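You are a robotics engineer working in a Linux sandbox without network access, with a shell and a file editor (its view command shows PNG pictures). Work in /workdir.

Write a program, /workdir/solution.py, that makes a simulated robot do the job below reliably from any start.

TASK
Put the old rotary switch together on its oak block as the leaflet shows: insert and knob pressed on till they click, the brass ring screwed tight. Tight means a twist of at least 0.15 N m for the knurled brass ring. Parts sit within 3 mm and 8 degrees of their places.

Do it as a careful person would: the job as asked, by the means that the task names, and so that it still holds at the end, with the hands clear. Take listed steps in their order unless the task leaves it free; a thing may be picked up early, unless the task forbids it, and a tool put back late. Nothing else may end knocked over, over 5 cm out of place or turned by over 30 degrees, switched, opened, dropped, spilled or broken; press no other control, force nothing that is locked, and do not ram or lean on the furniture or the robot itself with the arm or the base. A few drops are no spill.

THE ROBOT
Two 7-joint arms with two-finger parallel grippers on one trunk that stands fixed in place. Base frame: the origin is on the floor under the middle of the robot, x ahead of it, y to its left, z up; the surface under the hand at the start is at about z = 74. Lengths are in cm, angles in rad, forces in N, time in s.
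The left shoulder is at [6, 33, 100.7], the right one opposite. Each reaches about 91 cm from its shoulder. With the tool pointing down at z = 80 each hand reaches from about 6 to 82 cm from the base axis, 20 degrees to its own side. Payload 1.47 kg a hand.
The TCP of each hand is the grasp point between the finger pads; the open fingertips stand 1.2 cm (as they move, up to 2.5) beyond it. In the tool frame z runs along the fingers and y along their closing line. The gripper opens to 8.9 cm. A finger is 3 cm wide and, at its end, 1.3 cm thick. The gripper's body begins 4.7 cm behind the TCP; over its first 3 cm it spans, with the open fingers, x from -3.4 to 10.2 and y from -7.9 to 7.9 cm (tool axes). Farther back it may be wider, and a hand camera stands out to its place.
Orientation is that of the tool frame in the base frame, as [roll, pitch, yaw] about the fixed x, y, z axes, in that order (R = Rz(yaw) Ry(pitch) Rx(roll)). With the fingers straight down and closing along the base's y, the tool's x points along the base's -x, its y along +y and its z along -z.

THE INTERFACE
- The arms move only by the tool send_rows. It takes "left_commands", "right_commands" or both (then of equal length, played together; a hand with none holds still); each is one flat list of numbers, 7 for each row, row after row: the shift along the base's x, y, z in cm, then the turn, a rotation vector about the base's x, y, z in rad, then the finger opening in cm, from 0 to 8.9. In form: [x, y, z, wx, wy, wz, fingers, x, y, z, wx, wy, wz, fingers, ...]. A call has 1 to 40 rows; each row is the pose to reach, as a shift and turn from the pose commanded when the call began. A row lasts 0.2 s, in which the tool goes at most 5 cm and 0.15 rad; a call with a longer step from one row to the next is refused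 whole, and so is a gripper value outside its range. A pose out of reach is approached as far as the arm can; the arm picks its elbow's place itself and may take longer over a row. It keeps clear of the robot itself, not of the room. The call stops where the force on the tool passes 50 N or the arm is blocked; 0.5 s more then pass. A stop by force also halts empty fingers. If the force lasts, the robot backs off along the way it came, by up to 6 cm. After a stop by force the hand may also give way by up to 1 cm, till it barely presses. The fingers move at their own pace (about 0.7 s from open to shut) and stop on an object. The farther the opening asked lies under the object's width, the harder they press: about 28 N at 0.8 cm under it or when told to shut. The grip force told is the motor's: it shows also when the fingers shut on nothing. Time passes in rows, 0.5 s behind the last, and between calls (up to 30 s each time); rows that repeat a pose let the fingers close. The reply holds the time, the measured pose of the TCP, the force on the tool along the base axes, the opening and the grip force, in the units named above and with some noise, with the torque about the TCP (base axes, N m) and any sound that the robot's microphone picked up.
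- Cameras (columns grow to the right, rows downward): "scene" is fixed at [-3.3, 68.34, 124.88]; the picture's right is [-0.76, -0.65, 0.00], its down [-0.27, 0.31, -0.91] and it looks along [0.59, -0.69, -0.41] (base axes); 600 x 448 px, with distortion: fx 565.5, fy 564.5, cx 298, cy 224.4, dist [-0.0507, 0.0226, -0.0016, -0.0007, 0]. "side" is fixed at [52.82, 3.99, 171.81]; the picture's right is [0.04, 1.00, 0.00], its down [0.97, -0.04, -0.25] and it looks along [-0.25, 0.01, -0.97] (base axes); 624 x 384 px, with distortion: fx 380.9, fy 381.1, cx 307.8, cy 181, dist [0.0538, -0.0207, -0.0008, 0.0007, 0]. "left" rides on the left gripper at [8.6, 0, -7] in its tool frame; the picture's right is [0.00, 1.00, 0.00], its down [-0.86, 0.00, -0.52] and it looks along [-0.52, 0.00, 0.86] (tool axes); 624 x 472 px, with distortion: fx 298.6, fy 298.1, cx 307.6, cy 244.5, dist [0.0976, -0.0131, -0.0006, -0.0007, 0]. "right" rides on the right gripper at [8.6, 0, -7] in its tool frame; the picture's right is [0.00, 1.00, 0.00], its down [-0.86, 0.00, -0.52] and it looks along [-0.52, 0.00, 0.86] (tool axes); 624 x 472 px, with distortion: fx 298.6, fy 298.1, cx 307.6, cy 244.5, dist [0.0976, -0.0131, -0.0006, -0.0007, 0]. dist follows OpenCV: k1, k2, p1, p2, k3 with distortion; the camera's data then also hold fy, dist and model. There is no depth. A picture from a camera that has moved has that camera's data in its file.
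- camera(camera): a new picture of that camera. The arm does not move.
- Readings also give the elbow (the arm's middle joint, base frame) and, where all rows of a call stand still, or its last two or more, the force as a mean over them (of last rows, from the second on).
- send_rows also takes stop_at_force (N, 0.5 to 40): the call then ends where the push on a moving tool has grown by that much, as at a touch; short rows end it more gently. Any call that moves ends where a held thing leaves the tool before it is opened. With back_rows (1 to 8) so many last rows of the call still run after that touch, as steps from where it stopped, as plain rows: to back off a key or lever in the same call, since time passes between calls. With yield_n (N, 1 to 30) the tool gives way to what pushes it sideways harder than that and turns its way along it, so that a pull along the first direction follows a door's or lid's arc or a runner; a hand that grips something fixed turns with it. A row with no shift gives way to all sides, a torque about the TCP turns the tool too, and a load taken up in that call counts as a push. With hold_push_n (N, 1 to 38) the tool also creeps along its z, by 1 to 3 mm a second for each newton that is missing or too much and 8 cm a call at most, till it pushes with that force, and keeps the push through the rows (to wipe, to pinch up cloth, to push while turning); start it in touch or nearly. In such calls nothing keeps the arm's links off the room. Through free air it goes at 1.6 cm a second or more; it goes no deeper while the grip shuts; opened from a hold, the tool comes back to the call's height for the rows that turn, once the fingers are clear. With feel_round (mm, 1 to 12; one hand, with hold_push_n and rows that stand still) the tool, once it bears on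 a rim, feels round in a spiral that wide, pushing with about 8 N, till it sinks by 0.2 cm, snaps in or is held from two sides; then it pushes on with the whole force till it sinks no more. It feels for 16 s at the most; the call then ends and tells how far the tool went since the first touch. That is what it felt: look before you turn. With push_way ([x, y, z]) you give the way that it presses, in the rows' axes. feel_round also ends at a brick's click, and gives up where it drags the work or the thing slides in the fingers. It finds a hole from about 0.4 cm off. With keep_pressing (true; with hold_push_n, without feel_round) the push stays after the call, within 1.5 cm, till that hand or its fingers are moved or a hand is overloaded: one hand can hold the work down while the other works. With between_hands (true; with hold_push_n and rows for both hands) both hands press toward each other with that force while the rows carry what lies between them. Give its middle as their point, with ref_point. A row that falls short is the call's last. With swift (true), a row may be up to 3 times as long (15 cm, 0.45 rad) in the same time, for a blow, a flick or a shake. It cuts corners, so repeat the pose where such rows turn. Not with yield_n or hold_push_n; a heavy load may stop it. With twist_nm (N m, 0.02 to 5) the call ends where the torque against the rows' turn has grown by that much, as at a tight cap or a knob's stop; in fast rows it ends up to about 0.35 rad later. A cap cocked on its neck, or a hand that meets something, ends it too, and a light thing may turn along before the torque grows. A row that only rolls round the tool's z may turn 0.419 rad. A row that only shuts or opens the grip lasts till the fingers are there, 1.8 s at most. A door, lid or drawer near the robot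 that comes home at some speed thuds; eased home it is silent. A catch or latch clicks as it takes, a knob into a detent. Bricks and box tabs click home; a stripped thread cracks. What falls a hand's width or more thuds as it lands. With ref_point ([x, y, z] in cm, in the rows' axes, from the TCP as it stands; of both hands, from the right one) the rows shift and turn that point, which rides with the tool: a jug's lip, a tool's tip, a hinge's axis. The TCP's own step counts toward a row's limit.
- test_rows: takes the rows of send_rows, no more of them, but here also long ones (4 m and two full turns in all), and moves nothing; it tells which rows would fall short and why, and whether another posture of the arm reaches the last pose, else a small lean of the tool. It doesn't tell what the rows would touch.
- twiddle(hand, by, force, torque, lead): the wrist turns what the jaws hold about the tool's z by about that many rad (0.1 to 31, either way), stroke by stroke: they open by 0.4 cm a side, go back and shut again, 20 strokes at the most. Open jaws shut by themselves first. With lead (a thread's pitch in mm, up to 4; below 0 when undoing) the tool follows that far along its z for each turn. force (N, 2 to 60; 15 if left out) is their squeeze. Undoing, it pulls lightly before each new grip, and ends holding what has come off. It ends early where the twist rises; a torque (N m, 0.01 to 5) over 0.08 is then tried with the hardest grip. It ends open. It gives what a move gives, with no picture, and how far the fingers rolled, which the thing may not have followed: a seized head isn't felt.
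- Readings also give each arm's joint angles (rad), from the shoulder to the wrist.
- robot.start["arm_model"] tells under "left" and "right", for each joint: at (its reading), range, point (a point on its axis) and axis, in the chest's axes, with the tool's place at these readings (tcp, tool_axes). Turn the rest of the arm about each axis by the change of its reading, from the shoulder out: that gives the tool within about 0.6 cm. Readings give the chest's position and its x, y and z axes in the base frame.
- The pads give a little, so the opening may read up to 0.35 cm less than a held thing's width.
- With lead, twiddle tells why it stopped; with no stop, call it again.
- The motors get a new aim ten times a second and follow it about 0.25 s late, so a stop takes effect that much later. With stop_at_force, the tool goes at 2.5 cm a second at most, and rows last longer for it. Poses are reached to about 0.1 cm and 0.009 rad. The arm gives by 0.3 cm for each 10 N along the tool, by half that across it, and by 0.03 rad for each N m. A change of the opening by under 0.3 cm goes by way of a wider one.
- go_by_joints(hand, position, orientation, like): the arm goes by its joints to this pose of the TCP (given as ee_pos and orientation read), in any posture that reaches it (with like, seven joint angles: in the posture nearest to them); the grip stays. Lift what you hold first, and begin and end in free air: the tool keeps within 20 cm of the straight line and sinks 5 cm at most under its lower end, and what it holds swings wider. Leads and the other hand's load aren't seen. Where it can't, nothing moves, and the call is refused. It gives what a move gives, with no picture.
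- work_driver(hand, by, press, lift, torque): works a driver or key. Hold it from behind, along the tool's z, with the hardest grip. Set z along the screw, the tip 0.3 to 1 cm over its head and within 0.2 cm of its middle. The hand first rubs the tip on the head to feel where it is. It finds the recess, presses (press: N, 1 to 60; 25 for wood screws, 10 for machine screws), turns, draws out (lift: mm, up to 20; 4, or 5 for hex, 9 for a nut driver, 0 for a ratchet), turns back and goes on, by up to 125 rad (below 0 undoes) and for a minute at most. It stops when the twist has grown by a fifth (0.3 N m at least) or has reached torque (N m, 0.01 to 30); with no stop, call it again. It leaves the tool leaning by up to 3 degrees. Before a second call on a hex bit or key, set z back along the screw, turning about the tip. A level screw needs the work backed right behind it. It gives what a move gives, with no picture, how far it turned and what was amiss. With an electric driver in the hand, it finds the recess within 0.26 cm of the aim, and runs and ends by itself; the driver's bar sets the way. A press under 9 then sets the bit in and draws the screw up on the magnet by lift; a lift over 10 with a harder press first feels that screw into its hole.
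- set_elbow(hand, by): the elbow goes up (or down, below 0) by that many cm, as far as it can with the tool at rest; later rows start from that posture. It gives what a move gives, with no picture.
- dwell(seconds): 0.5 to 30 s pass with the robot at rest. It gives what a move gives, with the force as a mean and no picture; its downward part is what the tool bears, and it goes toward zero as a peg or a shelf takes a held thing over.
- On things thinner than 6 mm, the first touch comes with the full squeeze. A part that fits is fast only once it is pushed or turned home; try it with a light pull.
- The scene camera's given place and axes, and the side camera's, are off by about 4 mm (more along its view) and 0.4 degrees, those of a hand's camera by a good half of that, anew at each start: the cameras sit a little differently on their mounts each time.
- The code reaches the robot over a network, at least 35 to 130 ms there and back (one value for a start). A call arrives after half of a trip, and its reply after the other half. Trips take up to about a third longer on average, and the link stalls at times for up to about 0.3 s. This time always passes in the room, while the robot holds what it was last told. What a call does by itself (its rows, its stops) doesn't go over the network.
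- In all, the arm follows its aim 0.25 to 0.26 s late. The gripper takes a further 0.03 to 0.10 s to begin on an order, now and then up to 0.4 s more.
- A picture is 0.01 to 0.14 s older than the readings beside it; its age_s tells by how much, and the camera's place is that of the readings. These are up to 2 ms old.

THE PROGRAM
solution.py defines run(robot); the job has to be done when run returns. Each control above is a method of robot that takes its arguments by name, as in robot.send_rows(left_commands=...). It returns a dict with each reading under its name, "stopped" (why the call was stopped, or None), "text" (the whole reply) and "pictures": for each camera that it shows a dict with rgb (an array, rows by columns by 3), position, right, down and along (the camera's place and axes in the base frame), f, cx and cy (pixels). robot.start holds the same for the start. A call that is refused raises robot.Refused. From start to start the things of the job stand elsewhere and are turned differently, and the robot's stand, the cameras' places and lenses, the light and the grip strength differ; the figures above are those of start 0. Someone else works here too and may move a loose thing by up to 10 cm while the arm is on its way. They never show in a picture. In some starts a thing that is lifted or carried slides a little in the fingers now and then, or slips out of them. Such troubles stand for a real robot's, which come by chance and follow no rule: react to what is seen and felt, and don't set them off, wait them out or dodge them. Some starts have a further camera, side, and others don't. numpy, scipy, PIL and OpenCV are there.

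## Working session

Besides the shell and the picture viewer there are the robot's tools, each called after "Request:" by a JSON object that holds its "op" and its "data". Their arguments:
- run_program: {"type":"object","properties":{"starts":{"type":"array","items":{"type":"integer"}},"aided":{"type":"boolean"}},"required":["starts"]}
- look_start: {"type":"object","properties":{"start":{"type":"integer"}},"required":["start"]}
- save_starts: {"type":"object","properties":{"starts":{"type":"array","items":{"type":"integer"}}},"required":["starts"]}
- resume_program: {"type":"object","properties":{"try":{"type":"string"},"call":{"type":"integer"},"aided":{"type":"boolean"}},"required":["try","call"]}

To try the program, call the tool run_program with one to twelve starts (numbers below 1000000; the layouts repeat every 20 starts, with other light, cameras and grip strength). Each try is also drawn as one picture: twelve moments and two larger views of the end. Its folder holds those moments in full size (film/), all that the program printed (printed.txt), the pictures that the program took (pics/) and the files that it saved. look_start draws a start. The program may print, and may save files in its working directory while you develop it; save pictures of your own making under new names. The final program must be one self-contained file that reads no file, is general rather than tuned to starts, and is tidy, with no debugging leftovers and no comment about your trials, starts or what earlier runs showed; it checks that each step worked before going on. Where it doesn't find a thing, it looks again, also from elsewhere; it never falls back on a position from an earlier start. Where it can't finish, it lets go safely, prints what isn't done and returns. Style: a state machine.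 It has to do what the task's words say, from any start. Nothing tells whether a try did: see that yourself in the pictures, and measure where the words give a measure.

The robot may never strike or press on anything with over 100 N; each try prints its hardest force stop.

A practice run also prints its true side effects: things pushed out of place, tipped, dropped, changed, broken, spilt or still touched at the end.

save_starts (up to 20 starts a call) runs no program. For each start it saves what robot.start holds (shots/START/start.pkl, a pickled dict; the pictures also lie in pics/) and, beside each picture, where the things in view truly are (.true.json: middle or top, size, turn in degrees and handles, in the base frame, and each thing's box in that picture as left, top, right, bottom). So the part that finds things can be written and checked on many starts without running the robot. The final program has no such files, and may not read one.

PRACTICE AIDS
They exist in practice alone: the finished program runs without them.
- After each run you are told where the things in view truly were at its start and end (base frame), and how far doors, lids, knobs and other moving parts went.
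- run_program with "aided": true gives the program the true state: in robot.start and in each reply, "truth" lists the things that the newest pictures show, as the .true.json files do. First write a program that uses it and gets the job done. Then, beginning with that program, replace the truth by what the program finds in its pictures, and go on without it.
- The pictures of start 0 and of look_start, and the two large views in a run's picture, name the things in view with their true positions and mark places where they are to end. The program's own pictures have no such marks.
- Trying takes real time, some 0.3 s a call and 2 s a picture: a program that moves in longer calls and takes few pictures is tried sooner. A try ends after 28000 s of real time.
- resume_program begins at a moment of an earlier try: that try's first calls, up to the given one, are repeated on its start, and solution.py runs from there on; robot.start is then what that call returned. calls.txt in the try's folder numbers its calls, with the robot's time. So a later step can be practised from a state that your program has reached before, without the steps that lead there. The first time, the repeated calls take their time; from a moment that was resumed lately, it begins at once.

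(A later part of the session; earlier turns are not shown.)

```bash
cd /workdir && cat src/a_geometry.py; cat mont.py
```

```text
"""Put the rotary switch together on its oak block: insert, cover, screw ring and wing knob.

Things are found in the hand cameras' pictures by their colours and then measured by fitting their outlines.
A state machine fetches one part after the other, seats it, and checks it by sound, force and sight.
Lengths are in cm, angles in rad, forces in N and torques in N m.
"""
import re
from collections import Counter, namedtuple
from enum import Enum, auto

import cv2
import numpy as np
from scipy.ndimage import gaussian_filter1d
from scipy.optimize import least_squares
from scipy.spatial import ConvexHull
from scipy.spatial.transform import Rotation

TABLE = 74.0
UP = np.array([0.0, 0.0, 1.0])
DOWN = np.diag([-1.0, 1.0, -1.0])


# ---------------------------------------------------------------- poses

def rot(vector):
    return cv2.Rodrigues(np.asarray(vector, float))[0]


def rotvec(matrix):
    return Rotation.from_matrix(matrix).as_rotvec()


def wrap(angle, period=2 * np.pi):
    return (angle + period / 2) % period - period / 2


class Pose:
    def __init__(self, p=(0, 0, 0), R=np.eye(3)):
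        self.p, self.R = np.array(p, float), np.array(R, float)

    def __matmul__(self, other):
        return Pose(self.p + self.R @ other.p, self.R @ other.R)

    def __call__(self, points):
        return np.asarray(points) @ self.R.T + self.p

    def inverse(self):
        return Pose(-self.R.T @ self.p, self.R.T)

    def shifted(self, by):
        return Pose(self.p + by, self.R)

    def at_height(self, z):
        return Pose([*self.p[:2], z], self.R)

    @property
    def yaw(self):
        return float(np.arctan2(-self.R[0, 1], self.R[1, 1]))

    @property
    def tilt(self):
        return float(np.arccos(np.clip(self.R[2, 2], -1, 1)))

    @property
    def lean(self):
        return float(np.arcsin(np.clip(self.R[2, 0], -1, 1)))


def upright(p, yaw=0.0):
    return Pose(p, rot(UP * yaw))


def about(pivot, turn):
    R = rot(turn)
    return Pose(pivot - R @ pivot, R)


def pointing_down(p, yaw, lean=0.0):
    """A tool pose; at yaw 0 the camera is on the robot's side, and a positive lean raises it."""
    return Pose(p, rot(UP * yaw) @ rot([0, lean, 0]) @ DOWN)


# ---------------------------------------------------------------- shapes

# Hues as (log red/green, log green/blue), counted from the table's own hue.
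HUES = {"table": (0, 0), "white": (0.10, -0.04), "cream": (0.15, 0.09), "oak": (0.40, 0.28), "brown": (0.36, 0.04),
        "brass": (0.29, 0.47), "blue": (-0.4, -0.6)}
COLOUR = {name: index for index, name in enumerate([*HUES, "unknown"])}
PALE = {COLOUR["white"], COLOUR["cream"]}


def lathe(profile, x=0.0, facets=48):
    a = np.arange(facets) * 2 * np.pi / facets
    return np.vstack([np.c_[x + r * np.cos(a), r * np.sin(a), np.full(facets, z)] for r, z in profile])


def box(xs, ys, zs):
    return np.array([[x, y, z] for x in xs for y in ys for z in zs], float)


class Piece:
    """A convex piece of a thing, or the flat mouth of a hole. Only traced pieces have an exact outline."""

    def __init__(self, points, colour="unknown", traced=True, solid=True):
        self.points, self.colour, self.traced, self.solid = points, COLOUR[colour], traced, solid
        self.planes = np.unique(ConvexHull(points).equations.round(6), axis=0) if solid else None

    def distance(self, points):
        return (points @ self.planes[:, :3].T + self.planes[:, 3]).max(1)

    def hides(self, eye, points):
        a = self.planes[:, :3] @ eye + self.planes[:, 3] + 0.012
        b = (points - eye) @ self.planes[:, :3].T
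        t = -a / np.where(abs(b) < 1e-9, 1e-9, b)
        return np.where(b < 0, t, 0).max(1) < np.minimum(np.where(b >= 0, t, 1).min(1), 0.995)


def screened(eye, points, bodies, own=None):
    """Which of the points a solid piece hides from the eye; the bodies are pairs of pieces and their pose."""
    out = np.zeros(len(points), bool)
    for pieces, pose in bodies:
        back = pose.inverse()
        for piece in pieces:
            if piece.solid and piece is not own:
                out |= piece.hides(back(eye), back(points))
    return out


def hole(radius, z, x=0.0):
    return Piece(lathe([(radius, z)], x, 32), solid=False)


def block_shape():
    """The origin lies under the switch's axis, and x runs toward the cable's end."""
    body = np.vstack([box((-3.4, 11.8), (-2.77, 2.77), (0.13, 1.87)), box((-3.27, 11.67), (-2.9, 2.9), (0.13, 1.87)),
                      box((-3.27, 11.67), (-2.77, 2.77), (0, 2.0))])
    pin = [(0.19, 2.0), (0.19, 2.8), (0.15, 2.98), (0.06, 3.1)]
    return [Piece(body, "oak"), hole(0.49, 2.0), Piece(box((3.9, 12.0), (-0.5, 0.5), (2.0, 3.0)), "white", False),
            *(Piece(lathe(pin, x, 12), "brass") for x in (-1.5, 1.5))]


def insert_shape():
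    blade = np.vstack([box((-0.35, 0.35), (-0.14, 0.14), (3.62, 4.7)), box((-0.23, 0.23), (-0.04, 0.04), (4.89,))])
    return [Piece(lathe([(2.25, 0), (2.3, 0.05), (2.3, 1.53), (2.25, 1.58)]), "white"),
            hole(0.228, 1.58, -1.51), hole(0.228, 1.58, 1.51), Piece(lathe([(1.1, 1.58), (1.1, 2.3)]), "white", False),
            Piece(lathe([(0.69, 2.3), (0.69, 3.62)]), "brass"), Piece(blade, "white")]


def cover_shape():
    dome = [(1.5 + 1.13 * np.cos(t), 1.42 + 1.28 * np.sin(t)) for t in np.linspace(0, np.pi / 2, 7)]
    return [Piece(lathe([(2.7, 0)] + dome), "brown"), hole(0.748, 2.7)]


def ring_shape():
    return [Piece(lathe([(1.24, 0), (1.297, 0.06), (1.297, 0.84), (1.24, 0.9)]), "brass"), hole(0.728, 0.9)]


def knob_shape():
    side = [(1.42, 0.6, 0.08), (2.0, 1.3, 0.08), (2.0, 2.09, -0.08), (1.6, 2.49, -0.08)]
    wing = [box((-x, x), (-0.42, 0.42), (z,)) for x, z, _ in side]
    wing += [box((0.08 - x, x - 0.08), (-0.5, 0.5), (z + inward,)) for x, z, inward in side]
    return [Piece(lathe([(1.09, 0), (1.09, 0.58), (0.7, 1.0)]), "cream"), Piece(np.vstack(wing), "cream")]


SHAPES = {"block": block_shape(), "insert": insert_shape(), "cover": cover_shape(), "ring": ring_shape(),
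          "knob": knob_shape()}
CLOUDS = {name: np.vstack([piece.points for piece in pieces if piece.solid]) for name, pieces in SHAPES.items()}
RING_TURNED_OVER = Pose([0, 0, 0.9], DOWN)

# Grip width; the heights over the part's foot of the fingertips, and between which its sides can be held; the tilt
# from which it still rights itself; the foot's height over the table where it meets the switch, where it comes to
# rest, and where it ends; whether it is keyed, so that it fits two ways only and clicks.
Part = namedtuple("Part", "width tip waist tipping entry rest seat keyed")
PARTS = {"insert": Part(4.6, 0.35, (0.2, 1.4), 0.75, 3.1, 2.0, 2.0, True),
         "cover": Part(5.3, 0.35, (0.1, 1.1), 0.5, 6.9, 2.0, 2.0, False),
         "ring": Part(2.55, 0.2, (0.08, 0.82), 0.6, 6.9, 5.3, 4.7, False),
         "knob": Part(1.0, 1.0, (1.4, 2.0), 0.3, 6.9, 5.7, 5.7, True)}


def fingertip(opening):
    """How far the fingertips stand beyond the TCP."""
    return np.sqrt(5.5 ** 2 - (opening / 2 - 0.9) ** 2) - 3.0


def finger_shape(opening):
    pieces, tip, inner = [], fingertip(opening), opening / 2
    for s in (-1, 1):
        pad = box((-1.6, 1.6), (s * (inner - 0.08), s * (inner + 1.5)), (tip - 5.5, tip + 0.1))
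        link = np.vstack([box((-2, 2), (s * inner, s * (inner + 3.4)), (tip - 6, tip - 4.4)),
                          box((-2, 2), (s * 1.0, s * 6.0), (-6,))])
        pieces += [Piece(pad, traced=False), Piece(link, traced=False)]
    return pieces


def hand_balls(opening):
    """Balls (x, y, z, radius) that enclose the gripper, its camera and the wrist."""
    y, tip = opening / 2, fingertip(opening)
    half = [(*centre, 0.2) for centre in box(np.linspace(-1.3, 1.3, 4), (y + 0.2, y + 1.1), tip - np.r_[0.2, 1.2, 2.4])]
    half += [(0, y + 1.3, -2.8, 1.9), (0, 7, -6.2, 2.1), (0, 2.2, -7.5, 3.4), (0, 1.8, -12, 3.8)]
    middle = [(9, 0, -7.9, 2.3), (5.5, 0, -10.5, 1.3), (-4.4, 0, -9.7, 2.2), (0, 0, -17, 4.2), (0, 0, -25, 9.0)]
    return np.vstack([half, np.multiply(half, (1, -1, 1, 1)), middle])


def reach_down(opening, lean):
    """How far the leaning hand reaches below its TCP."""
    x, _, z, radius = hand_balls(opening).T
    return (np.multiply.outer(np.cos(lean), z) - np.multiply.outer(np.sin(lean), x) + radius).max(-1)


def upturned_cover(name, body):
    return name == "cover" and body.tilt > 2.2


def regrips(name, body):
    """Ways to take a part that lies anyhow and to set it down better by leaning the hand, the best first.

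    Each is a tool pose, the part's width there, and the lean to end with. A part on its head goes onto its side
    first; but the cover would roll back from there, so it is taken from the side, for the other hand to turn over.
    """
    wanted, cloud = np.pi / 2 * (body.tilt > 2.6), CLOUDS[name]
    leans = np.linspace(-0.9, 1.4, 24)
    first, aside, bite = (grid.reshape(-1, 1) for grid in np.meshgrid(
        leans[:-2], (-1.1, -0.8, -0.4, 0, 0.4, 0.8, 1.1), (0.3, 0.5, 0.9)))
    along, across = np.c_[np.sin(first), np.cos(first)], np.c_[np.cos(first), -np.sin(first)]
    raised = np.stack([np.sin(first - leans), np.cos(first - leans)], -1)
    ways = []
    for yaw in np.arange(0, 2 * np.pi, 0.1):
        local = upright([0, 0, TABLE], yaw).inverse() @ body
        closing, points = abs(local.R[1]), local(cloud)
        skew = np.arccos(min(1, closing.max() if name == "knob" else max(closing[2], np.hypot(*closing[:2]))))
        if skew > 0.45:
            continue
        width, ends = np.ptp(points[:, 1]), local(np.outer(PARTS[name].waist, UP))[:, ::2]
        tcp = ends[(along @ ends.T).argmax(1)] + aside * across + (fingertip(width) - bite) * along
        hanging = (raised * tcp[:, None]).sum(2) - (raised @ points[:, ::2].T).min(2)
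        fall = np.maximum(reach_down(width, leans) + 0.1 - hanging, 0)
        left = abs(np.arccos(np.clip(raised @ local.R[::2, 2], -1, 1)) - wanted)
        cost = 3 * left + 30 * np.maximum(left - PARTS[name].tipping, 0) + 1.5 * fall + 0.2 * leans ** 2
        if upturned_cover(name, body):
            cost = 30 * abs(leans - first) - 2 * first
        cost += 2 * skew - 0.6 * bite + 0.5 * aside ** 2 + 0.2 * first ** 2
        free = tcp[:, 1:] - reach_down(width, first) > 0.1
        ways += [(*row, points[:, 1].min() + width / 2, yaw, width)
                 for row in np.c_[cost.min(1), tcp, first, leans[cost.argmin(1)]][free[:, 0]]]
    for _, x, z, lean, final, y, yaw, width in sorted(ways):
        yield upright([0, 0, TABLE], yaw) @ pointing_down([x, y, z], 0, lean), width, final
import sys,cv2,numpy as np
def mont(ims,cols,w=None):
    H=max(i.shape[0] for i in ims);W=max(i.shape[1] for i in ims)
    rows=(len(ims)+cols-1)//cols
    o=np.zeros((rows*H,cols*W,3),np.uint8)
    for k,i in enumerate(ims):
        if i.ndim==2:i=cv2.cvtColor(i,cv2.COLOR_GRAY2BGR)
        o[k//cols*H:k//cols*H+i.shape[0],k%cols*W:k%cols*W+i.shape[1]]=i
    if w: o=cv2.resize(o,(w,int(o.shape[0]*w/o.shape[1])),interpolation=cv2.INTER_AREA)
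    return o
if __name__=='__main__':
    cv2.imwrite(sys.argv[1],mont([cv2.imread(f) for f in sys.argv[3:]],int(sys.argv[2])))
```

```bash
cd /workdir && cat src/b_vision.py
```

```text
# ---------------------------------------------------------------- pictures

CELL = 0.25
CORNER = np.array([14.0, -66.0])
GRID = np.stack(np.meshgrid(np.arange(280), np.arange(500), indexing="ij"), -1) * CELL + CORNER


def paint(canvas, outline, value):
    cv2.fillConvexPoly(canvas, cv2.convexHull(np.round(np.clip(outline, -2000, 2000) * 8).astype(np.int32)),
                       int(value), shift=3)


def disc(radius):
    return cv2.getStructuringElement(cv2.MORPH_ELLIPSE, (2 * round(radius) + 1,) * 2)


class Patch:
    """A patch in a picture, given by the rays to its rim: its place and area as a low thing, and its tangent planes."""

    def __init__(self, eye, rays):
        middle = rays.mean(0) / np.linalg.norm(rays.mean(0))
        across = np.linalg.svd(middle[None])[2][1:]
        flat = (rays / (rays @ middle)[:, None]) @ across.T
        distance = (eye[2] - TABLE - 1.5) / max(-middle[2], 0.1)
        self.place = eye + distance * middle
        self.area = cv2.contourArea((distance * flat).astype(np.float32))
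        ways = lathe([(1, 0)], facets=20)[:, :2]
        normals = ways @ across - np.outer((ways @ flat.T).max(1), middle)
        self.planes = np.c_[normals, normals @ eye]


class View:
    """One picture of a hand's camera, with each pixel's colour class."""

    def __init__(self, picture, hand, tool, opening):
        self.hand, self.tool, self.fingers = hand, tool, finger_shape(opening)
        self.f = np.array([picture["f"], picture.get("fy", picture["f"])])
        self.centre = np.array([picture["cx"], picture["cy"]])
        self.dist = np.array(picture.get("dist", np.zeros(5)), float)
        rgb = picture["rgb"].astype(np.float32)
        r, g, b = rgb.transpose(2, 0, 1)
        self.channels = np.dstack([(r + g + b) / 3, 2 * (r - g), g - b])
        self.colours = self.classify(rgb)

    def classify(self, rgb):
        covered = np.zeros(rgb.shape[:2], np.uint8)
        for piece in self.fingers:
            paint(covered, self.project(self.tool(piece.points)), 1)
        r, g, b = np.log(cv2.GaussianBlur(rgb, (0, 0), 1.0) + 6).transpose(2, 0, 1)
        hue = np.dstack([r - g, g - b])
        sample = hue[covered == 0][::7]
        sample = sample[abs(sample[:, 0] - np.percentile(sample[:, 0], 20)) < 0.03]
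        hue -= np.median(sample, axis=0)
        colours = np.argmin([((hue - known) ** 2).sum(2) for known in HUES.values()], axis=0).astype(np.uint8)
        colours[cv2.dilate(covered, disc(3)) > 0] = COLOUR["unknown"]
        return colours

    @property
    def camera(self):
        return self.tool @ self.hand.mount

    def pixels(self, local):
        x, y = (local[:, :2] / np.maximum(local[:, 2:], 0.1)).T
        k1, k2, p1, p2, k3 = self.dist
        r2 = np.minimum(x * x + y * y, 3.0)
        s = 1 + r2 * (k1 + r2 * (k2 + r2 * k3))
        bent = np.c_[x * s + 2 * p1 * x * y + p2 * (r2 + 2 * x * x), y * s + p1 * (r2 + 2 * y * y) + 2 * p2 * x * y]
        return bent * self.f + self.centre

    def project(self, points):
        return self.pixels(self.camera.inverse()(np.atleast_2d(points)))

    def inside(self, uv, margin=4):
        size = np.array(self.colours.shape[::-1])
        return ((uv > margin) & (uv < size - 1 - margin)).all(1)

    def reaches(self, point, span):
        """Shrinking search widths in pixels, from a span in cm at this point."""
        width = span * self.f[0] / np.linalg.norm(point - self.camera.p)
        return np.geomspace(np.clip(width, 4, 16), 2, 5).round()

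    def plan(self, height):
        """The colours as if seen from straight above, at this height over the table."""
        points = np.c_[GRID.reshape(-1, 2), np.full(GRID[..., 0].size, TABLE + height)]
        uv = np.clip(self.project(points), -9, 2000).reshape(GRID.shape).astype(np.float32)
        return cv2.remap(self.colours, uv, None, cv2.INTER_NEAREST, borderValue=COLOUR["unknown"])

    def hidden(self, points, bodies, own=None):
        screens = [(self.fingers, self.tool)] + [(SHAPES[name], pose) for name, pose in bodies.items()]
        return screened(self.camera.p, points, screens, own)

    def outline(self, name, bodies, step=2.5):
        """The visible points of a thing's outline: in its own frame, in the picture, and their normals there."""
        pose, found = bodies[name], []
        to_camera = self.camera.inverse() @ pose
        for piece in SHAPES[name]:
            if not piece.traced:
                continue
            local = to_camera(piece.points)
            flat = (local[:, :2] / np.maximum(local[:, 2:], 0.1) * self.f).astype(np.float32)
            a = cv2.convexHull(flat, returnPoints=False).ravel()
            b = np.roll(a, -1)
            length = np.linalg.norm(flat[b] - flat[a], axis=1)
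            run = np.r_[0, np.cumsum(length)]
            at = np.arange(0.5, min(run[-1], 3000), step)
            k = np.searchsorted(run, at, "right") - 1
            along = piece.points[b[k]] - piece.points[a[k]]
            points = piece.points[a[k]] + along * ((at - run[k]) / length[k])[:, None]
            along /= np.linalg.norm(along, axis=1, keepdims=True)
            found.append(np.c_[points, along][~self.hidden(pose(points), bodies, piece)])
        points, along = np.hsplit(np.vstack(found), 2)
        uv = self.pixels(to_camera(points))
        t = self.pixels(to_camera(points + 0.01 * along)) - uv
        t /= np.linalg.norm(t, axis=1, keepdims=True) + 1e-9
        keep = self.inside(uv)
        return points[keep], uv[keep], np.c_[t[:, 1], -t[:, 0]][keep]

    def edges(self, uv, normal, reach):
        """How far along its normal each point is from the picture's nearest strong edge, and whether there is one."""
        s = np.arange(-reach - 2, reach + 2.01, 0.5)
        across = uv[:, None] + s[:, None] * normal[:, None]
        side = np.c_[-normal[:, 1], normal[:, 0]][:, None]
        profile = sum(cv2.remap(self.channels, (across + k * side).astype(np.float32), None, cv2.INTER_CUBIC,
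                                borderMode=cv2.BORDER_REPLICATE) for k in (-1, 0, 1)) / 3
        slope = 2 * np.linalg.norm(gaussian_filter1d(profile, 1.2, axis=1, order=1), axis=2)
        peak = np.zeros(slope.shape, bool)
        peak[:, 4:-4] = (slope[:, 4:-4] >= slope[:, 3:-5]) & (slope[:, 4:-4] > slope[:, 5:-3])
        score = np.where(peak, slope * np.exp(-0.5 * (s / reach) ** 2), 0)
        i, row = np.clip(score.argmax(1), 1, len(s) - 2), np.arange(len(uv))
        a, b, c = slope[row, i - 1], slope[row, i], slope[row, i + 1]
        return s[i] + 0.25 * (a - c) / np.minimum(a - 2 * b + c, -1e-6), score.max(1) > 3

    def agreement(self, names, bodies):
        """How well these things' visible area has their colours, with table round it; 0 if too little shows."""
        unknown = COLOUR["unknown"]
        drawn, whole = np.full(self.colours.shape, unknown, np.uint8), 0.0
        solid, others, above = (np.zeros_like(drawn) for _ in range(3))
        for name, pose in ((name, bodies[name]) for name in SHAPES if name in bodies):
            for piece in SHAPES[name]:
                uv = self.project(pose(piece.points))
                if name in names:
                    paint(drawn, uv, piece.colour)
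                    paint(solid, uv, 1)
                    whole = max(whole, cv2.contourArea(cv2.convexHull(uv.astype(np.float32))))
                else:
                    paint(above if pose.p[2] > bodies[names[0]].p[2] + 1 else others, uv, 1)
        visible = (self.colours != unknown) & (above == 0)
        shown = visible & (drawn != unknown)
        rim = visible & (cv2.dilate(solid, disc(8)) > cv2.dilate(solid | others, disc(4)))
        if shown.sum() < max(30, 0.4 * whole):
            return 0.0
        inner = KINSHIP[drawn[shown], self.colours[shown]].mean()
        return min(inner, (self.colours[rim] == COLOUR["table"]).mean() + 0.2) if rim.sum() > 50 else inner

    def patches(self, name, bodies):
        """The patches that have a part's colours and belong to none of these bodies."""
        own = {piece.colour for piece in SHAPES[name] if piece.solid}
        own |= PALE if own & PALE else own
        taken = np.zeros_like(self.colours)
        for piece, pose in ((piece, pose) for other, pose in bodies.items() for piece in SHAPES[other]):
            if piece.colour in own:
                paint(taken, self.project(pose(piece.points)), 1)
        mask = np.isin(self.colours, list(own)) & (cv2.dilate(taken, disc(2)) == 0)
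        mask = cv2.morphologyEx(mask.astype(np.uint8), cv2.MORPH_OPEN, np.ones((4, 4)))
        for rim in cv2.findContours(mask, cv2.RETR_EXTERNAL, cv2.CHAIN_APPROX_NONE)[0]:
            flat = cv2.undistortPoints((rim - 0.5 - self.centre) / self.f, np.eye(3), self.dist)[:, 0]
            yield Patch(self.camera.p, np.c_[flat, np.ones(len(flat))] @ self.camera.R.T)

    def sample(self, points, bodies):
        """The mean brightness, redness and yellowness at those of the points that show; not a number if none does."""
        uv = self.project(points)
        uv = uv[self.inside(uv) & ~self.hidden(points + 0.1 * UP, bodies)]
        if not len(uv):
            return np.full(3, np.nan)
        return cv2.remap(self.channels, uv[None].astype(np.float32), None, cv2.INTER_LINEAR)[0].mean(0)


def kinship():
    """How well a seen colour class stands for an expected one."""
    table = np.eye(len(COLOUR), dtype=np.float32)
    for a, b in (("white", "cream"), ("oak", "brass"), ("oak", "brown")):
        table[COLOUR[a], COLOUR[b]] = table[COLOUR[b], COLOUR[a]] = 0.4
    table[COLOUR["oak"], COLOUR["brown"]] = 0.9
    return table


KINSHIP = kinship()

# How freely a fit may shift along and turn about x, y and z.
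LEVEL = (1.0, 1.0, 1e-4, 1e-4, 1e-4, 0.5)
ROUGHLY_LEVEL = (1.0, 1.0, 0.2, 1e-4, 1e-4, 0.5)
STACKED = (0.05, 0.05, 1.0, 1e-4, 1e-4, 0.3)
IN_HAND = (0.005, 0.05, 1.0, 0.01, 0.1, 0.1)
FREE = (1.0, 1.0, 1.0, 0.5, 0.5, 0.5)


def fit(views, names, bodies, span, freedom=LEVEL, axes=np.eye(3), calibrate=False):
    """Move the named bodies as one until their outlines lie on the pictures' edges, sought within span.

    Returns the bodies and the share of the outline that found an edge; the share near the axis must keep up with it.
    With calibrate the camera's mount is fitted too.
    """
    bodies, hand = dict(bodies), views[0].hand
    prior = 1 / np.r_[freedom, [0.4] * 3, [0.006] * 3][:12 if calibrate else 6] ** 2
    moved = np.zeros(len(prior))
    for reach in views[0].reaches(bodies[names[0]].p, span):
        matches, central = [], []
        for view in views:
            for name in names:
                points, uv, normal = view.outline(name, bodies)
                if len(points):
                    offset, seen = view.edges(uv, normal, reach)
                    matches.append((view, name, points[seen], (uv + offset[:, None] * normal)[seen], normal[seen]))
                    central += [np.c_[np.linalg.norm(points[:, :2], axis=1) < 2.75, seen]]
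        if sum(len(match[2]) for match in matches) < 12:
            return bodies, 0.0
        for _ in range(3):
            pivot, rows, errors = bodies[names[0]].p, [], []
            for view, name, points, target, normal in matches:
                camera, world = view.camera, bodies[name](points)
                local = camera.inverse()(world)
                uv = view.pixels(local)
                g = np.stack([((view.pixels(local + e) - uv) * normal).sum(1) for e in np.eye(3) * 1e-4], 1) / 1e-4
                w = g @ camera.R.T
                rows.append(np.c_[w @ axes, np.cross(world - pivot, w) @ axes, -g, np.cross(g, local)])
                errors.append(((uv - target) * normal).sum(1))
            J, error = np.vstack(rows)[:, :len(prior)], np.concatenate(errors)
            weight = 1 / (1 + (error / max(0.4, reach / 5)) ** 2)
            normal_matrix = J.T @ (J * weight[:, None]) + np.diag(prior)
            step = -np.linalg.solve(normal_matrix, J.T @ (weight * error) + prior * moved)
            moved += step
            motion = about(pivot, axes @ step[3:6]).shifted(axes @ step[:3])
            bodies.update({name: motion @ bodies[name] for name in names})
            if calibrate:
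                hand.mount = hand.mount @ Pose(step[6:9], rot(step[9:]))
    central, matched = np.vstack(central).T
    matched[matched] = abs(error) < 1.5
    return bodies, float(min(matched.mean(), matched[central].mean() + 0.25 if central.sum() > 30 else 1))


def candidates(plan, group, yaws, count=3):
    """Places (x, y, yaw) where the plan has the colours of a group of bodies, with bare table round them."""
    reach = max(np.linalg.norm(pose(CLOUDS[name])[:, :2], axis=1).max() for name, pose in group.items())
    half, unknown = int((reach + 2) / CELL), COLOUR["unknown"]
    likeness = KINSHIP[:, plan]
    best, best_yaw = np.zeros(plan.shape, np.float32), np.zeros(plan.shape)
    for yaw in yaws:
        drawn, solid = np.full((2 * half + 1,) * 2, unknown, np.uint8), np.zeros((2 * half + 1,) * 2, np.uint8)
        for name, pose in group.items():
            for piece in SHAPES[name]:
                outline = (upright([0, 0, 0], yaw) @ pose)(piece.points)[:, 1::-1] / CELL + half
                paint(drawn, outline, piece.colour)
                paint(solid, outline, 1)
        rim = (cv2.dilate(solid, disc(1.75 / CELL)) - cv2.dilate(solid, disc(0.75 / CELL))).astype(np.float32)
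        inner = sum(cv2.filter2D(likeness[c], -1, (drawn == c).astype(np.float32))
                    for c in np.unique(drawn) if c != unknown) / (drawn != unknown).sum()
        around = likeness[COLOUR["table"]] + 0.4 * likeness[unknown]
        score = inner * cv2.filter2D(around, -1, rim / rim.sum())
        best_yaw[score > best] = yaw
        best = np.maximum(best, score)
    found = []
    while len(found) < count and best.max() > 0.2:
        cell = np.unravel_index(best.argmax(), best.shape)
        found.append((*GRID[cell], best_yaw[cell]))
        best[np.linalg.norm(GRID - GRID[cell], axis=2) < min(reach, 3)] = 0
    return found


def attitudes(name, patches, count=6):
    """Poses in which a part best fills these patches from several pictures: upright, on its head, and turned anyhow."""
    resting = [np.r_[-UP, -TABLE]] * 2 * len(patches)
    normals, offsets = np.hsplit(np.vstack([patch.planes for patch in patches] + resting), [3])
    turns, cloud = np.vstack([[np.eye(3), DOWN], Rotation.random(5000, 0).as_matrix()]), CLOUDS[name]
    local, bulge = normals @ turns, -np.inf
    for point in cloud[ConvexHull(cloud).vertices]:
        bulge = np.maximum(bulge, local @ point)
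    room, weights = offsets.T - bulge, np.ones((len(turns), len(normals), 1))
    for scale in (1.0, 0.5, 0.3, 0.2, 0.15):
        weighted = (weights * normals).transpose(0, 2, 1)
        places = np.linalg.solve(weighted @ normals, weighted @ room[..., None])[..., 0]
        places[:, 2] = np.maximum(places[:, 2], TABLE + bulge[:, -1])
        weights = 1 / (1 + ((places @ normals.T - room)[..., None] / scale) ** 2)
    best = []
    for k in np.argsort(-weights.sum((1, 2))):
        likeness = (np.diag(turns[k].T @ turns[other]) for other in best)
        if len(best) < count and all(z < 0.85 or name == "knob" and abs(x) < 0.85 for x, _, z in likeness):
            best.append(k)
    return [Pose(places[k], turns[k]) for k in [0, 1] + best]
```

```bash
cd /workdir && P=runs/060_start510/pics; python mont.py tmp/m1.png 3 $P/037_right.png $P/040_right.png $P/061_left.png $P/066_left.png $P/070_left.png $P/076_left.png $P/084_left.png $P/089_left.png $P/095_left.png; python -c "
import cv2
i=cv2.imread('tmp/m1.png');cv2.imwrite('tmp/m1.png',cv2.resize(i,None,fx=.8,fy=.8,interpolation=cv2.INTER_AREA))"; sed -n 165,290p src/e_job.py
```

```text
    def within_reach(self, hand, p):
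        return hand.reaches(hand.posed([*p[:2], CRUISE + 2], 0.0))

    def locate(self):
        """Make sure of the things for this step, and choose the hand."""
        if self.put_back is not None:
            return State.SET_DOWN
        needed = ["block"] + [self.step] * (self.step in PARTS and not self.released and not self.held)
        for name in needed:
            self.find(name)
        if not self.held:
            places = [self.scene.bodies[name].p for name in needed]
            coming = [self.block.p] + [pose.p for pose in self.scene.present.values()]
            self.use(max(self.hands, key=lambda hand: ([self.within_reach(hand, p) for p in reversed(places)],
                                                       hand.calibrated, -max(map(hand.distance, coming)))))
        if not self.within_reach(self.hand, self.block.p):
            if not self.held and len(needed) == 1:
                raise Setback("the block is out of reach")
            self.put_back = 0.0 if self.held else None
            return State.SET_DOWN if self.held else State.GRASP
        if not self.hand.calibrated and not self.held:
            return State.CALIBRATE
        if self.step not in PARTS:
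            return State[self.step.upper()]
        return State.INSPECT if self.released else State.ALIGN if self.held else State.GRASP

    def calibrate(self):
        """Find how the camera sits on the gripper, from pictures of the block taken from several sides."""
        hand, mount, views = self.hand, self.hand.mount, self.look_round(self.block([1.5, 0, 2]))
        if not any([self.scene.search(view, "block") for view in views]):
            self.scene.missing.add("block")
            raise Setback("the block is not in sight")
        bodies, quality = fit(views, self.scene.stack, self.scene.present, 1.0, calibrate=True)
        if quality < 0.85:
            hand.mount = mount
            self.scene.missing.add("block")
            raise Setback("the pictures of the block disagree")
        self.scene.bodies.update(bodies)
        hand.calibrated = True
        return State.LOCATE

    # -- moving the parts

    def best_pose(self, p, yaws, opening, but):
        """Of the tool poses with these yaws at a place, the one with room, a view of the tips and an easy wrist."""
        hand, scene = self.hand, self.scene

        def merit(pose):
            room = min(2.0, scene.clearance(pose, opening, but))
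            sees = room > 0.1 and scene.in_sight(pose(hand.mount.p), pose([0, 0, 2.4]), but)
            return room + 2 * sees - 0.2 * abs(abs(hand.wrist(pose)) - 1.9)

        return hand.choose([pointing_down(p, yaw) for yaw in yaws], merit)

    def grasp_pose(self):
        part, body = PARTS[self.step], self.scene.bodies[self.step]
        keyed = {"insert": np.pi / 2 + np.linspace(-0.6, 0.6, 5), "knob": [0.0]}
        yaws = np.add.outer([body.yaw, body.yaw + np.pi], keyed.get(self.step, np.arange(0, np.pi, 0.2))).ravel()
        return self.best_pose(body.p + UP * (part.tip + fingertip(part.width)), yaws, part.width + 2, [self.step])

    def grasp(self):
        hand, name, part, bodies = self.hand, self.step, PARTS[self.step], self.scene.bodies
        if bodies[name].tilt > 0.1 or not hand.reaches(hand.posed(bodies[name].p + 2.4 * UP, 0.0)):
            return State.REGRIP
        goal, expected = self.grasp_pose(), bodies[name]
        if self.scene.clearance(goal, part.width + 2, [name]) < 0.1:
            return State.REGRIP
        hand.grip(part.width + 2)
        hand.travel(goal.at_height(max(goal.p[2] + 6, CRUISE + 2)))
        for height in (hand.aim.p[2], max(goal.p[2] + 3, CRUISE - 3)):
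            if height < hand.aim.p[2]:
                hand.move(goal.at_height(height))
            self.sight(name)
            shift, turn = bodies[name].p - expected.p, wrap(bodies[name].yaw - expected.yaw, np.pi) * part.keyed
            if np.linalg.norm(shift) > 1.5 or abs(turn) > 0.3:
                return State.GRASP
            goal, expected = pointing_down(goal.p + shift, goal.yaw + turn), bodies[name]
        if hand.move(goal, 0.5, stop_at_force=4):
            raise Setback("the fingers met something")
        hand.settle(goal, 0.1)
        self.scene.follow(hand.look(), name, span=0.4)
        hand.grip(part.width - 1.5)
        if not hand.holds(part.width):
            raise Setback(f"the fingers did not close on the {name}")
        self.lift()
        return State.LOCATE

    def regrip(self):
        """Take a part that lies askew, hemmed in or at the end of the reach, in order to set it down better."""
        hand, name = self.hand, self.step
        for goal, width, lean in regrips(name, self.scene.bodies[name]):
            stages = ((goal, 1.2), (goal, 0), (goal.shifted(2 * UP), 1.2), (goal.at_height(CRUISE), 1.2))
            if all(self.scene.clearance(pose, width + play, [name]) > 0.1 for pose, play in stages) \
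                    and hand.reaches(goal) and hand.reaches(goal.at_height(CRUISE)):
                break
        else:
            return State.DRAG
        hand.grip(width + 1.2)
        hand.travel(goal.at_height(CRUISE))
        hand.settle(goal.at_height(CRUISE), 0.1)
        if hand.move(goal, 0.4, stop_at_force=4) and hand.pose.p[2] > goal.p[2] + 0.3:
            raise Setback("the fingers met something")
        hand.grip(0)
        if not hand.holding:
            raise Setback(f"the fingers did not close on the {name}")
        self.put_back = lean
        self.lift()
        return State.HAND_OVER if upturned_cover(name, self.scene.bodies[name]) and lean > 0.95 else State.SET_DOWN

    def drag(self):
        """Pull a part that cannot be taken away from the block, with the shut fingers on its top."""
        hand, name = self.hand, self.step
        cloud = self.scene.bodies[name](CLOUDS[name])
        away = self.block.R[:, 1] * np.sign(self.block.inverse()(cloud.mean(0))[1])
        top = np.r_[cloud.mean(0)[:2], cloud[:, 2].max() + fingertip(0)]
        goal = self.best_pose(top + 0.9 * away, self.block.yaw + np.arange(0, 2 * np.pi, np.pi / 4), 0, [name])
        if self.scene.gap_to_block(cloud) < 3 and self.scene.clearance(goal, 0, [name]) > -0.1:
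            hand.grip(0)
            hand.travel(goal.at_height(CRUISE))
            if hand.move(goal.shifted(-0.7 * UP), 0.2, stop_at_force=3):
                hand.move(hand.aim.shifted(4 * away), 0.3)
        raise Setback(f"there was no room to take the {name}")

    def lift(self):
        hand = self.hand
        self.held = hand.pose.inverse() @ self.scene.bodies[self.step]
```

View /workdir/tmp/m1.png

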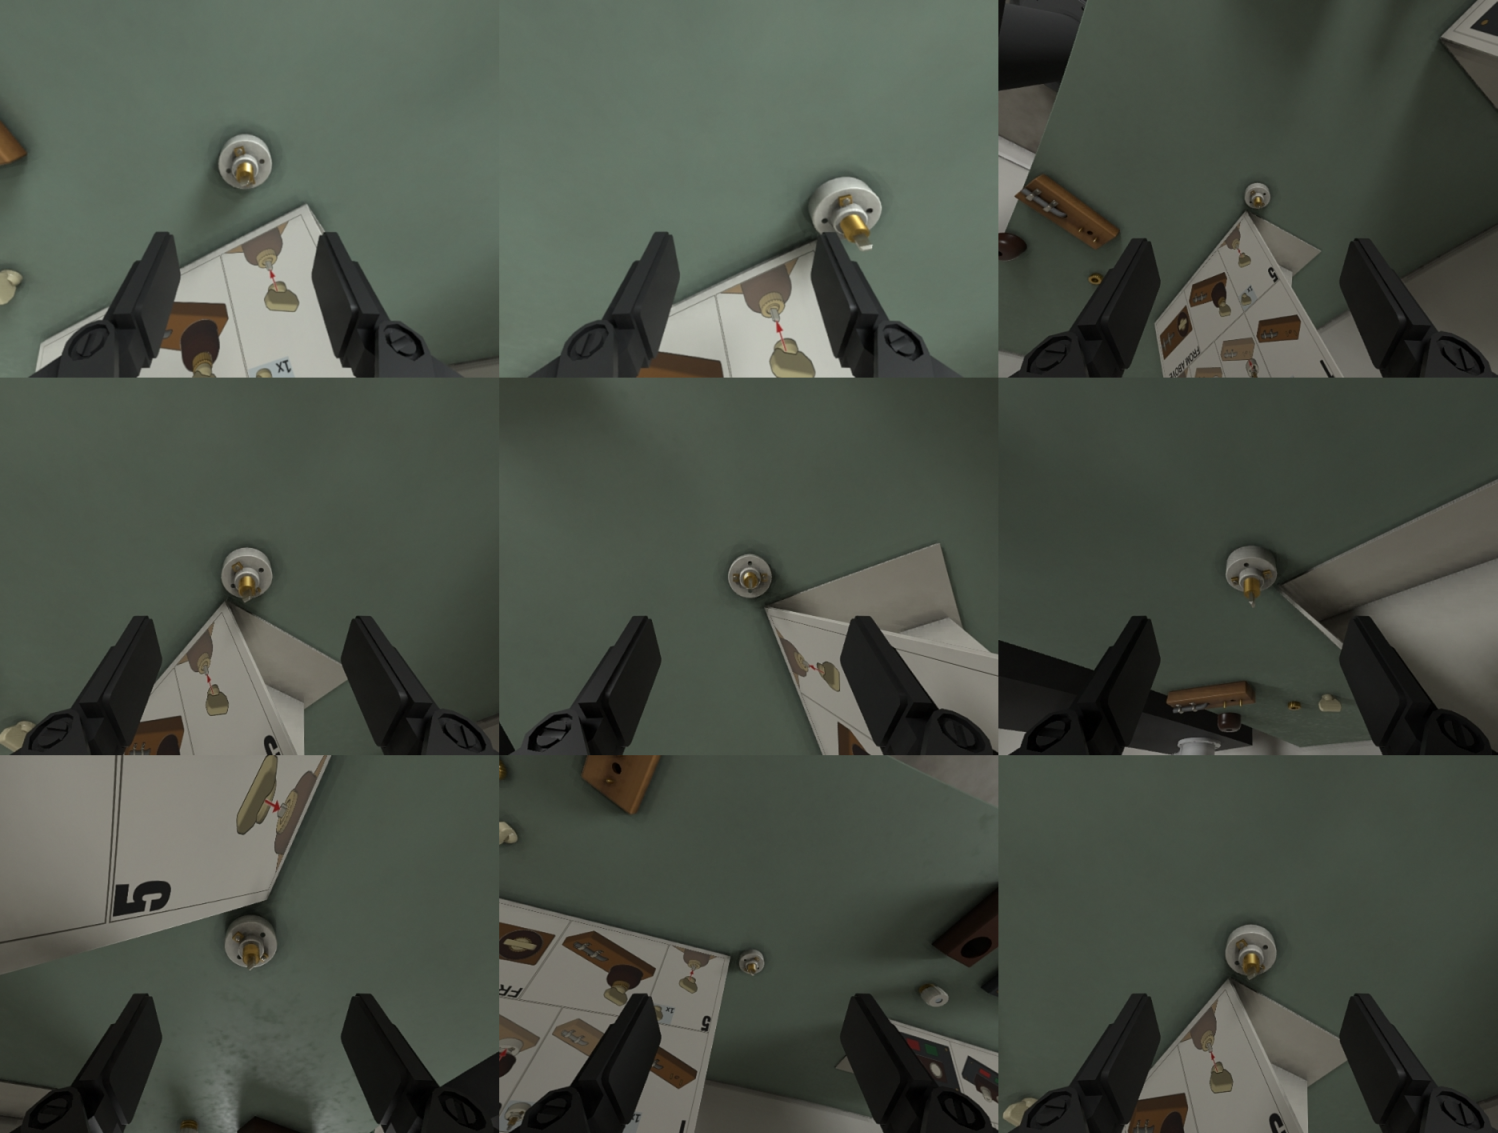

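```bash
cd /workdir && cat src/d_hand.py; sed -n 290,305p src/e_job.py; cat runs/060_start510/pics/066_left.json; cat dev.py; cat mk.sh
```

```text
# ---------------------------------------------------------------- the arms

CRUISE = TABLE + 12
ABOVE_ALL = TABLE + 31
WRIST_RANGE = 2.85
GIVE = np.array([0.015, 0.015, 0.03])


class Setback(Exception):
    """A step did not go as planned."""


class Hand:
    """One arm with its gripper and camera. The aim is the commanded pose, which the readings show with some play."""

    def __init__(self, robot, name, scene, sounds):
        self.robot, self.name, self.scene, self.sounds, self.reading = robot, name, scene, sounds, robot.start
        self.side = 1 if name == "left" else -1
        self.model = robot.start["arm_model"][name]
        self.chest = Pose(robot.start["chest position"], np.transpose(robot.start["chest axes"]))
        self.limits = np.array(self.model["range"]) + np.outer([0.1, 0.1, 0.1, 0.04, 0, 0, 0.1], (1, -1))
        self.limits[4:6] = (-1.6, 1.6), (0.15, 2.6)  # keep the wrist from flipping
        self.shoulder = self.chest(self.model["point"][0])
        self.aim, self.asked = self.pose, min(8.9, self.opening)
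        picture = robot.start["pictures"][name]
        axes = Rotation.from_matrix(np.c_[picture["right"], picture["down"], picture["along"]]).as_matrix()
        self.mount, self.calibrated = self.pose.inverse() @ Pose(picture["position"], axes), False
        self.refused = []

    def read(self, what):
        return np.array(self.reading[f"{self.name}_{what}"], float)

    @property
    def pose(self):
        return Pose(self.read("ee_pos"), Rotation.from_euler("xyz", self.read("orientation")).as_matrix())

    @property
    def opening(self):
        return float(self.read("opening"))

    @property
    def push(self):
        return float(self.read("contact_force")[2])

    @property
    def twist(self):
        return float(self.read("wrist_torque")[2])

    @property
    def holding(self):
        return self.opening > self.asked + 0.6

    def holds(self, width):
        return self.holding and abs(self.opening - width) < 0.4

    def distance(self, p):
        return float(np.linalg.norm((p - self.shoulder)[:2]))

    def bearing(self, p):
        return float(np.arctan2(p[1] - self.shoulder[1], p[0] - self.shoulder[0]))

    def wrist(self, pose):
        """The last joint's angle for a pose: 0 with the camera facing back from beyond the hand."""
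        return wrap(pose.yaw - self.bearing(pose.p) - np.pi)

    def posed(self, p, wrist, lean=0.0):
        return pointing_down(p, self.bearing(p) + np.pi + wrist, lean)

    def viewing(self, spot, wrist, lean, distance):
        """The pose whose camera has a spot in the middle of its picture."""
        pose = self.posed(spot, wrist, lean)
        return pose.shifted(spot - pose(self.mount([0, 0, distance])))

    @property
    def parking(self):
        return self.posed([*self.shoulder[:2] + (20, 6 * self.side), ABOVE_ALL], 0.0)

    def forward(self, joints):
        """The tool's pose and the elbow's place at these joint angles."""
        links = [self.chest]
        for point, axis, turn in zip(self.model["point"], self.model["axis"], joints - self.model["at"]):
            links.append(links[-1] @ about(point, np.multiply(axis, turn)))
        tool = Pose(self.model["tcp"], np.transpose(self.model["tool_axes"]))
        return links[-1] @ tool, links[3](self.model["point"][3])

    def posture(self, pose):
        """Joint angles for a pose with the elbow up and, for the walls' sake, inside the shoulder; and their error."""
        def miss(joints):
            tool, elbow = self.forward(joints)
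            outward = np.logaddexp(0, self.side * (elbow[1] - self.shoulder[1]) + 2)
            return np.r_[tool.p - pose.p, 30 * rotvec(tool.R @ pose.R.T), 0.1 * joints[2], 0.03 * outward]

        guess = [-self.side * self.bearing(pose.p), 0.4, 0, 1.8, 0, 0.95, self.side * self.wrist(pose)]
        found = least_squares(miss, guess, method="lm", ftol=1e-3, max_nfev=160)
        return found.x, abs(found.fun[:6]).max() + abs(found.x - np.clip(found.x, *self.limits.T)).max()

    def reaches(self, pose):
        """Whether the arm can take this pose, clear of itself and of the other hand where that one parks."""
        joint, camera = pose([0, 0, -24.7]), pose(self.mount.p)
        stretch = np.hypot(self.distance(joint) - 7.6, joint[2] - self.shoulder[2])
        other = self.parking.p[:2] * (1, -1)
        return (stretch < 62 and self.distance(joint) > 17 and self.distance(camera) > 13
                and min(np.linalg.norm(point[:2] - other) for point in (pose.p, joint)) > 19
                and abs(self.wrist(pose)) < WRIST_RANGE
                and all(np.linalg.norm((camera - bad(self.mount.p))[:2]) > 3 for bad in self.refused)
                and self.posture(pose)[1] < 0.03)

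    def choose(self, poses, merit):
        """The pose of most merit among those that the arm reaches, also from above."""
        for pose in sorted(poses, key=merit, reverse=True):
            if self.reaches(pose) and self.reaches(pose.at_height(max(pose.p[2], CRUISE + 2))):
                return pose
        raise Setback("out of reach")

    def look(self):
        return View(self.robot.camera(camera=self.name)["pictures"][self.name], self, self.pose, self.opening)

    def note(self, reply):
        """Take in a reply. Returns whether a stop came that was asked for; any other stop is a setback."""
        self.reading, stop = reply, reply["stopped"]
        for line in reply["text"].splitlines():
            if line.startswith("heard"):
                self.sounds.update(re.findall(r"[a-z]+", line))
        if stop:
            self.aim = self.pose.shifted(-GIVE * self.read("contact_force"))
            if not re.search("asked|sank", stop):
                raise Setback(stop)
        return bool(stop)

    def send(self, rows, **options):
        """Play rows of a shift and a turn each. Returns whether a touch or a twist ended them early."""
        flat = [float(value) for row in rows for value in (*row, self.asked)]
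        if self.note(self.robot.send_rows(**{self.name + "_commands": flat}, **options)):
            return True
        aim = Pose(self.aim.p + rows[-1][:3], rot(rows[-1][3:]) @ self.aim.R)
        gap = self.pose.p - GIVE * self.read("contact_force") - aim.p
        share = 1.0 if "hold_push_n" in options or np.linalg.norm(gap) > 0.6 else 0.4
        self.aim = Pose(aim.p + share * gap, rot(share * rotvec(self.pose.R @ aim.R.T)) @ aim.R)
        return False

    def move(self, goal, step=3.0, **options):
        """A short straight move."""
        whole = np.r_[goal.p - self.aim.p, rotvec(goal.R @ self.aim.R.T)]
        count = min(int(max(np.linalg.norm(whole[:3]) / step, np.linalg.norm(whole[3:]) / 0.13)) + 1, 38)
        return self.send([whole * min(1, k / count) for k in range(1, count + 3)], **options)

    def rise(self, z, step=3.0):
        if self.aim.p[2] < z - 0.3:
            self.move(self.aim.at_height(z), step)

    def roll(self, angle, step=0.4, **options):
        count = int(abs(angle) / step) + 1
        return self.send([np.r_[0, 0, 0, UP * angle * min(1, k / count)] for k in range(1, count + 3)], **options)

    def press(self, force):
        self.send([np.zeros(6)] * 5, hold_push_n=force)

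    def settle(self, goal, within):
        """The arm lands a little differently each time: ask for the pose until it is near enough."""
        for _ in range(8):
            if np.linalg.norm((goal.p - self.pose.p)[:2]) < within:
                break
            self.move(goal)

    def grip(self, opening):
        self.asked = float(np.clip(opening, 0, 8.9))
        self.send([np.zeros(6)] * 2)

    def stations(self, corners, spacing):
        """Poses at most this far apart along corners that are given as (x, y, z, wrist, lean)."""
        poses = []
        for a, b in zip(corners, corners[1:]):
            count = int(np.ceil(np.linalg.norm((b - a) * (1, 1, 1, 6, 25)) / spacing))
            poses += [self.posed(c[:3], *c[3:]) for c in np.linspace(a, b, count + 1)[1:]]
        return poses

    def travel(self, goal):
        """Go up, across and down on the lowest clear way, barely leaning; the wrist turns under way, first or last."""
        joint = self.side * self.read("joint angles")[6]
        ways = []
        for level in np.linspace(CRUISE, ABOVE_ALL, 4):
            start, end = (pose.at_height(max(pose.p[2], level)) for pose in (self.aim, goal))
            first = np.r_[start.p, joint + wrap(self.wrist(start) - joint), start.lean]
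            last = np.r_[end.p, self.wrist(end), end.lean]
            a, b = (np.r_[corner[:4], corner[4] * (abs(corner[4]) < 0.38)] for corner in (first, last))
            ways += [[first, a, *via, b, last] for via in ([], [np.r_[a[:3], b[3:]]], [np.r_[b[:3], a[3:]]])]
        ways.sort(key=lambda way: -min([2.5] + [self.scene.headroom(at, self.opening) for at in self.stations(way, 2)]))
        way = next((way for way in ways if all(self.posture(at)[1] < 0.1 for at in self.stations(way, 13))), None)
        if way is None:
            raise Setback("out of reach")
        self.rise(way[0][2])
        try:
            for pose in self.stations(way, 13):
                self.swing(pose)
        except (Setback, self.robot.Refused):
            self.refused = self.refused[-3:] + [goal]
            raise
        if goal.p[2] < self.aim.p[2] - 0.3:
            self.move(goal)

    def swing(self, pose):
        self.note(self.robot.go_by_joints(hand=self.name, position=pose.p.tolist(), like=self.posture(pose)[0].tolist(),
                                          orientation=Rotation.from_matrix(pose.R).as_euler("xyz").tolist()))
        self.aim = pose
        self.held = hand.pose.inverse() @ self.scene.bodies[self.step]
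        self.scene.lose(self.step)
        hand.rise(hand.aim.p[2] + 1.5, 0.5)
        hand.rise(CRUISE)

    def measure_held(self, view):
        """Measure the part in the fingers, where it may have slid down."""
        name, tool, best = self.step, view.tool, 0.4
        if not self.hand.holds(PARTS[name].width):
            raise Setback(f"the {name} has left the fingers")
        guesses = [tool @ self.held.shifted([0, -self.held.p[1], slide]) for slide in (0, 0.4, 0.8, 1.2)]
        for guess in guesses:
            bodies, quality = fit([view], [name], {name: guess}, 0.25, IN_HAND, tool.R)
            if quality > best + 0.03:
                best, self.held = quality, tool.inverse() @ bodies[name]

{"position": [52.55, 28.34, 93.54], "right": [0.7726, 0.6349, 0.003], "down": [0.5432, -0.6635, 0.5144], "along": [0.3286, -0.3958, -0.8575], "f": 298.6, "cx": 307.6, "cy": 244.5, "fy": 298.1, "dist": [0.0976, -0.0131, -0.0006, -0.0007, 0], "model": "radial", "age_s": 0.053}

# ======== dev logging
import pickle,sys,builtins,time,traceback
_LOG=open('log.txt','w',buffering=1)
def log(*a):builtins.print(*a,file=_LOG)
def print(*a):builtins.print(*a);log('!!',*a)
NAMES={'oak switch block':'block','porcelain switch insert':'insert','round switch cover':'cover','knurled brass ring':'ring','cream wing knob':'knob'}
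Pose.__repr__=lambda s:f"<{np.round(s.p,2).tolist()} {np.degrees(s.yaw):.1f}>"
def true_poses(r):
    o={}
    for t in r.get('truth') or []:
        if t['name'] in NAMES:
            n=NAMES[t['name']];a=np.radians(t['yaw']);c=np.array(t['centre'],float);c[2]=t['foot_top_z'][0]
            if n=='block': c[:2]-=4.3*np.array([np.cos(a),np.sin(a)])
            o[n]=upright(c,a);o[n].tl=t['tilt']
    return o
JOB=[None];NPIC=[0]
def who():
    f=sys._getframe(2);o=[]
    while f and len(o)<2:
        if f.f_code.co_name not in('send','note','_note','_look','look','run','_st','<listcomp>','<genexpr>','<lambda>'):o.append(f.f_code.co_name)
        f=f.f_back
    return '<'.join(o)
def show(tag,H):
    r=H.reading;J=JOB[0]
    extra=[l.split(';')[0] for l in r['text'].split('\n') if not l.startswith(('left_','right_','chest','time','left joints','right joints'))]
    T=true_poses(r);tr=''
    st=J.steps[0] if J.steps else ''
    for n in ['block']+(['insert','ring'] if st=='screw' else [st]):
        if n in T:
            q=T[n];tr+=f" {n}={np.round(q.p,2).tolist()}/{np.degrees(q.yaw):.0f}/{q.tl}"
            if n==st and np.linalg.norm(q.p-H.pose.p)<7:tr+=f" inhand={np.round(H.pose.inverse()(q.p),2).tolist()}"
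    p=H.pose
    log(f"  [{r['time']:.0f}] {H.name[0]} {tag} {np.round(p.p,2).tolist()} y{np.degrees(p.yaw):.0f} F{H.read('contact_force').tolist()} Tz{H.read('wrist_torque')[2]} o{H.opening} g{H.read('grip_force'):.0f} E{np.round(H.read('elbow')).astype(int).tolist()} j{H.read('joint angles')[6]:.1f}{tr}",'|' if extra else '',*extra)
_n0,_v0,_a0,_j0,_m0,_fit0=Hand.note,View.__init__,Scene.accept,Job.__init__,Job.measure_held,fit
def _note(H,reply):
    w=who()
    try:return _n0(H,reply)
    finally:show(w,H)
def _view(v,picture,H,tool,opening):
    _v0(v,picture,H,tool,opening);tag=f'v{NPIC[0]:03d}';NPIC[0]+=1;J=JOB[0]
    pickle.dump(dict(jpg=cv2.imencode('.jpg',picture['rgb'],[1,96,cv2.IMWRITE_JPEG_SAMPLING_FACTOR,cv2.IMWRITE_JPEG_SAMPLING_FACTOR_444])[1],f=v.f[0],fy=v.f[1],cx=v.centre[0],cy=v.centre[1],dist=v.dist,tool=(tool.p,tool.R),mount=(H.mount.p,H.mount.R),opening=opening,hand=H.name,truth=H.reading.get('truth'),who=who(),
        bodies={k:(b.p,b.R) for k,b in J.scene.bodies.items()},stack=list(J.scene.stack),missing=set(J.scene.missing),held=J.held and (J.held.p,J.held.R),step=J.steps[0] if J.steps else None),open(tag+'.pkl','wb'))
    log('  LOOK',tag,who())
def _accept(S,name,results,least=0.55):
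    ok=_a0(S,name,results,least);T=true_poses(JOB[0].hand.reading if JOB[0].hand else JOB[0].robot.start)
    e=f" err={np.round(S.bodies[name].p-T[name].p,2).tolist()}/{np.degrees(wrap(S.bodies[name].yaw-T[name].yaw,np.pi)):.0f}" if ok and name in T else ''
    log('  SEE',sys._getframe(1).f_code.co_name,name,ok,sorted((round(s,2) for s,_ in results),reverse=True)[:3],S.bodies[name] if ok else '',e);return ok
def _held(J,*a):
    _m0(J,*a);log('  HELD',J.held)
def fit(views,names,bodies,*a,**k):
    m=views[0].hand.mount if views else None
    b,q=_fit0(views,names,bodies,*a,**k);c=sys._getframe(1).f_code.co_name
    if c!='judge':log('  FIT',c,names[0],round(q,2),b[names[0]],*([np.round((m.inverse()@views[0].hand.mount).p,2),len(views)] if k.get('calibrate') else []))
    return b,q
def _init(J,robot):_j0(J,robot);JOB[0]=J
Hand.note,View.__init__,Scene.accept,Job.__init__,Job.measure_held=_note,_view,_accept,_init,_held
def _wrapstate(n):
    f=getattr(Job,n)
    def _st(J):
        log('==',n.upper(),J.steps[0],f'clicks {J.clicks} turns {J.turns:.2f}');return f(J)
    setattr(Job,n,_st)
for _s in State:
    if hasattr(Job,_s.name.lower()):_wrapstate(_s.name.lower())
_run0=run
def run(robot):
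    t=time.time()
    try:_run0(robot)
    except Exception:print(traceback.format_exc()[-1200:])
    J=JOB[0];print('sounds',dict(J.sounds),'real',round(time.time()-t),'sim',max(h.reading['time'] for h in J.hands),'pics',NPIC[0])
#!/bin/bash
cd /workdir; ./build.sh; cat sol.py dev.py $@ > solution.py; python -m py_compile solution.py
```

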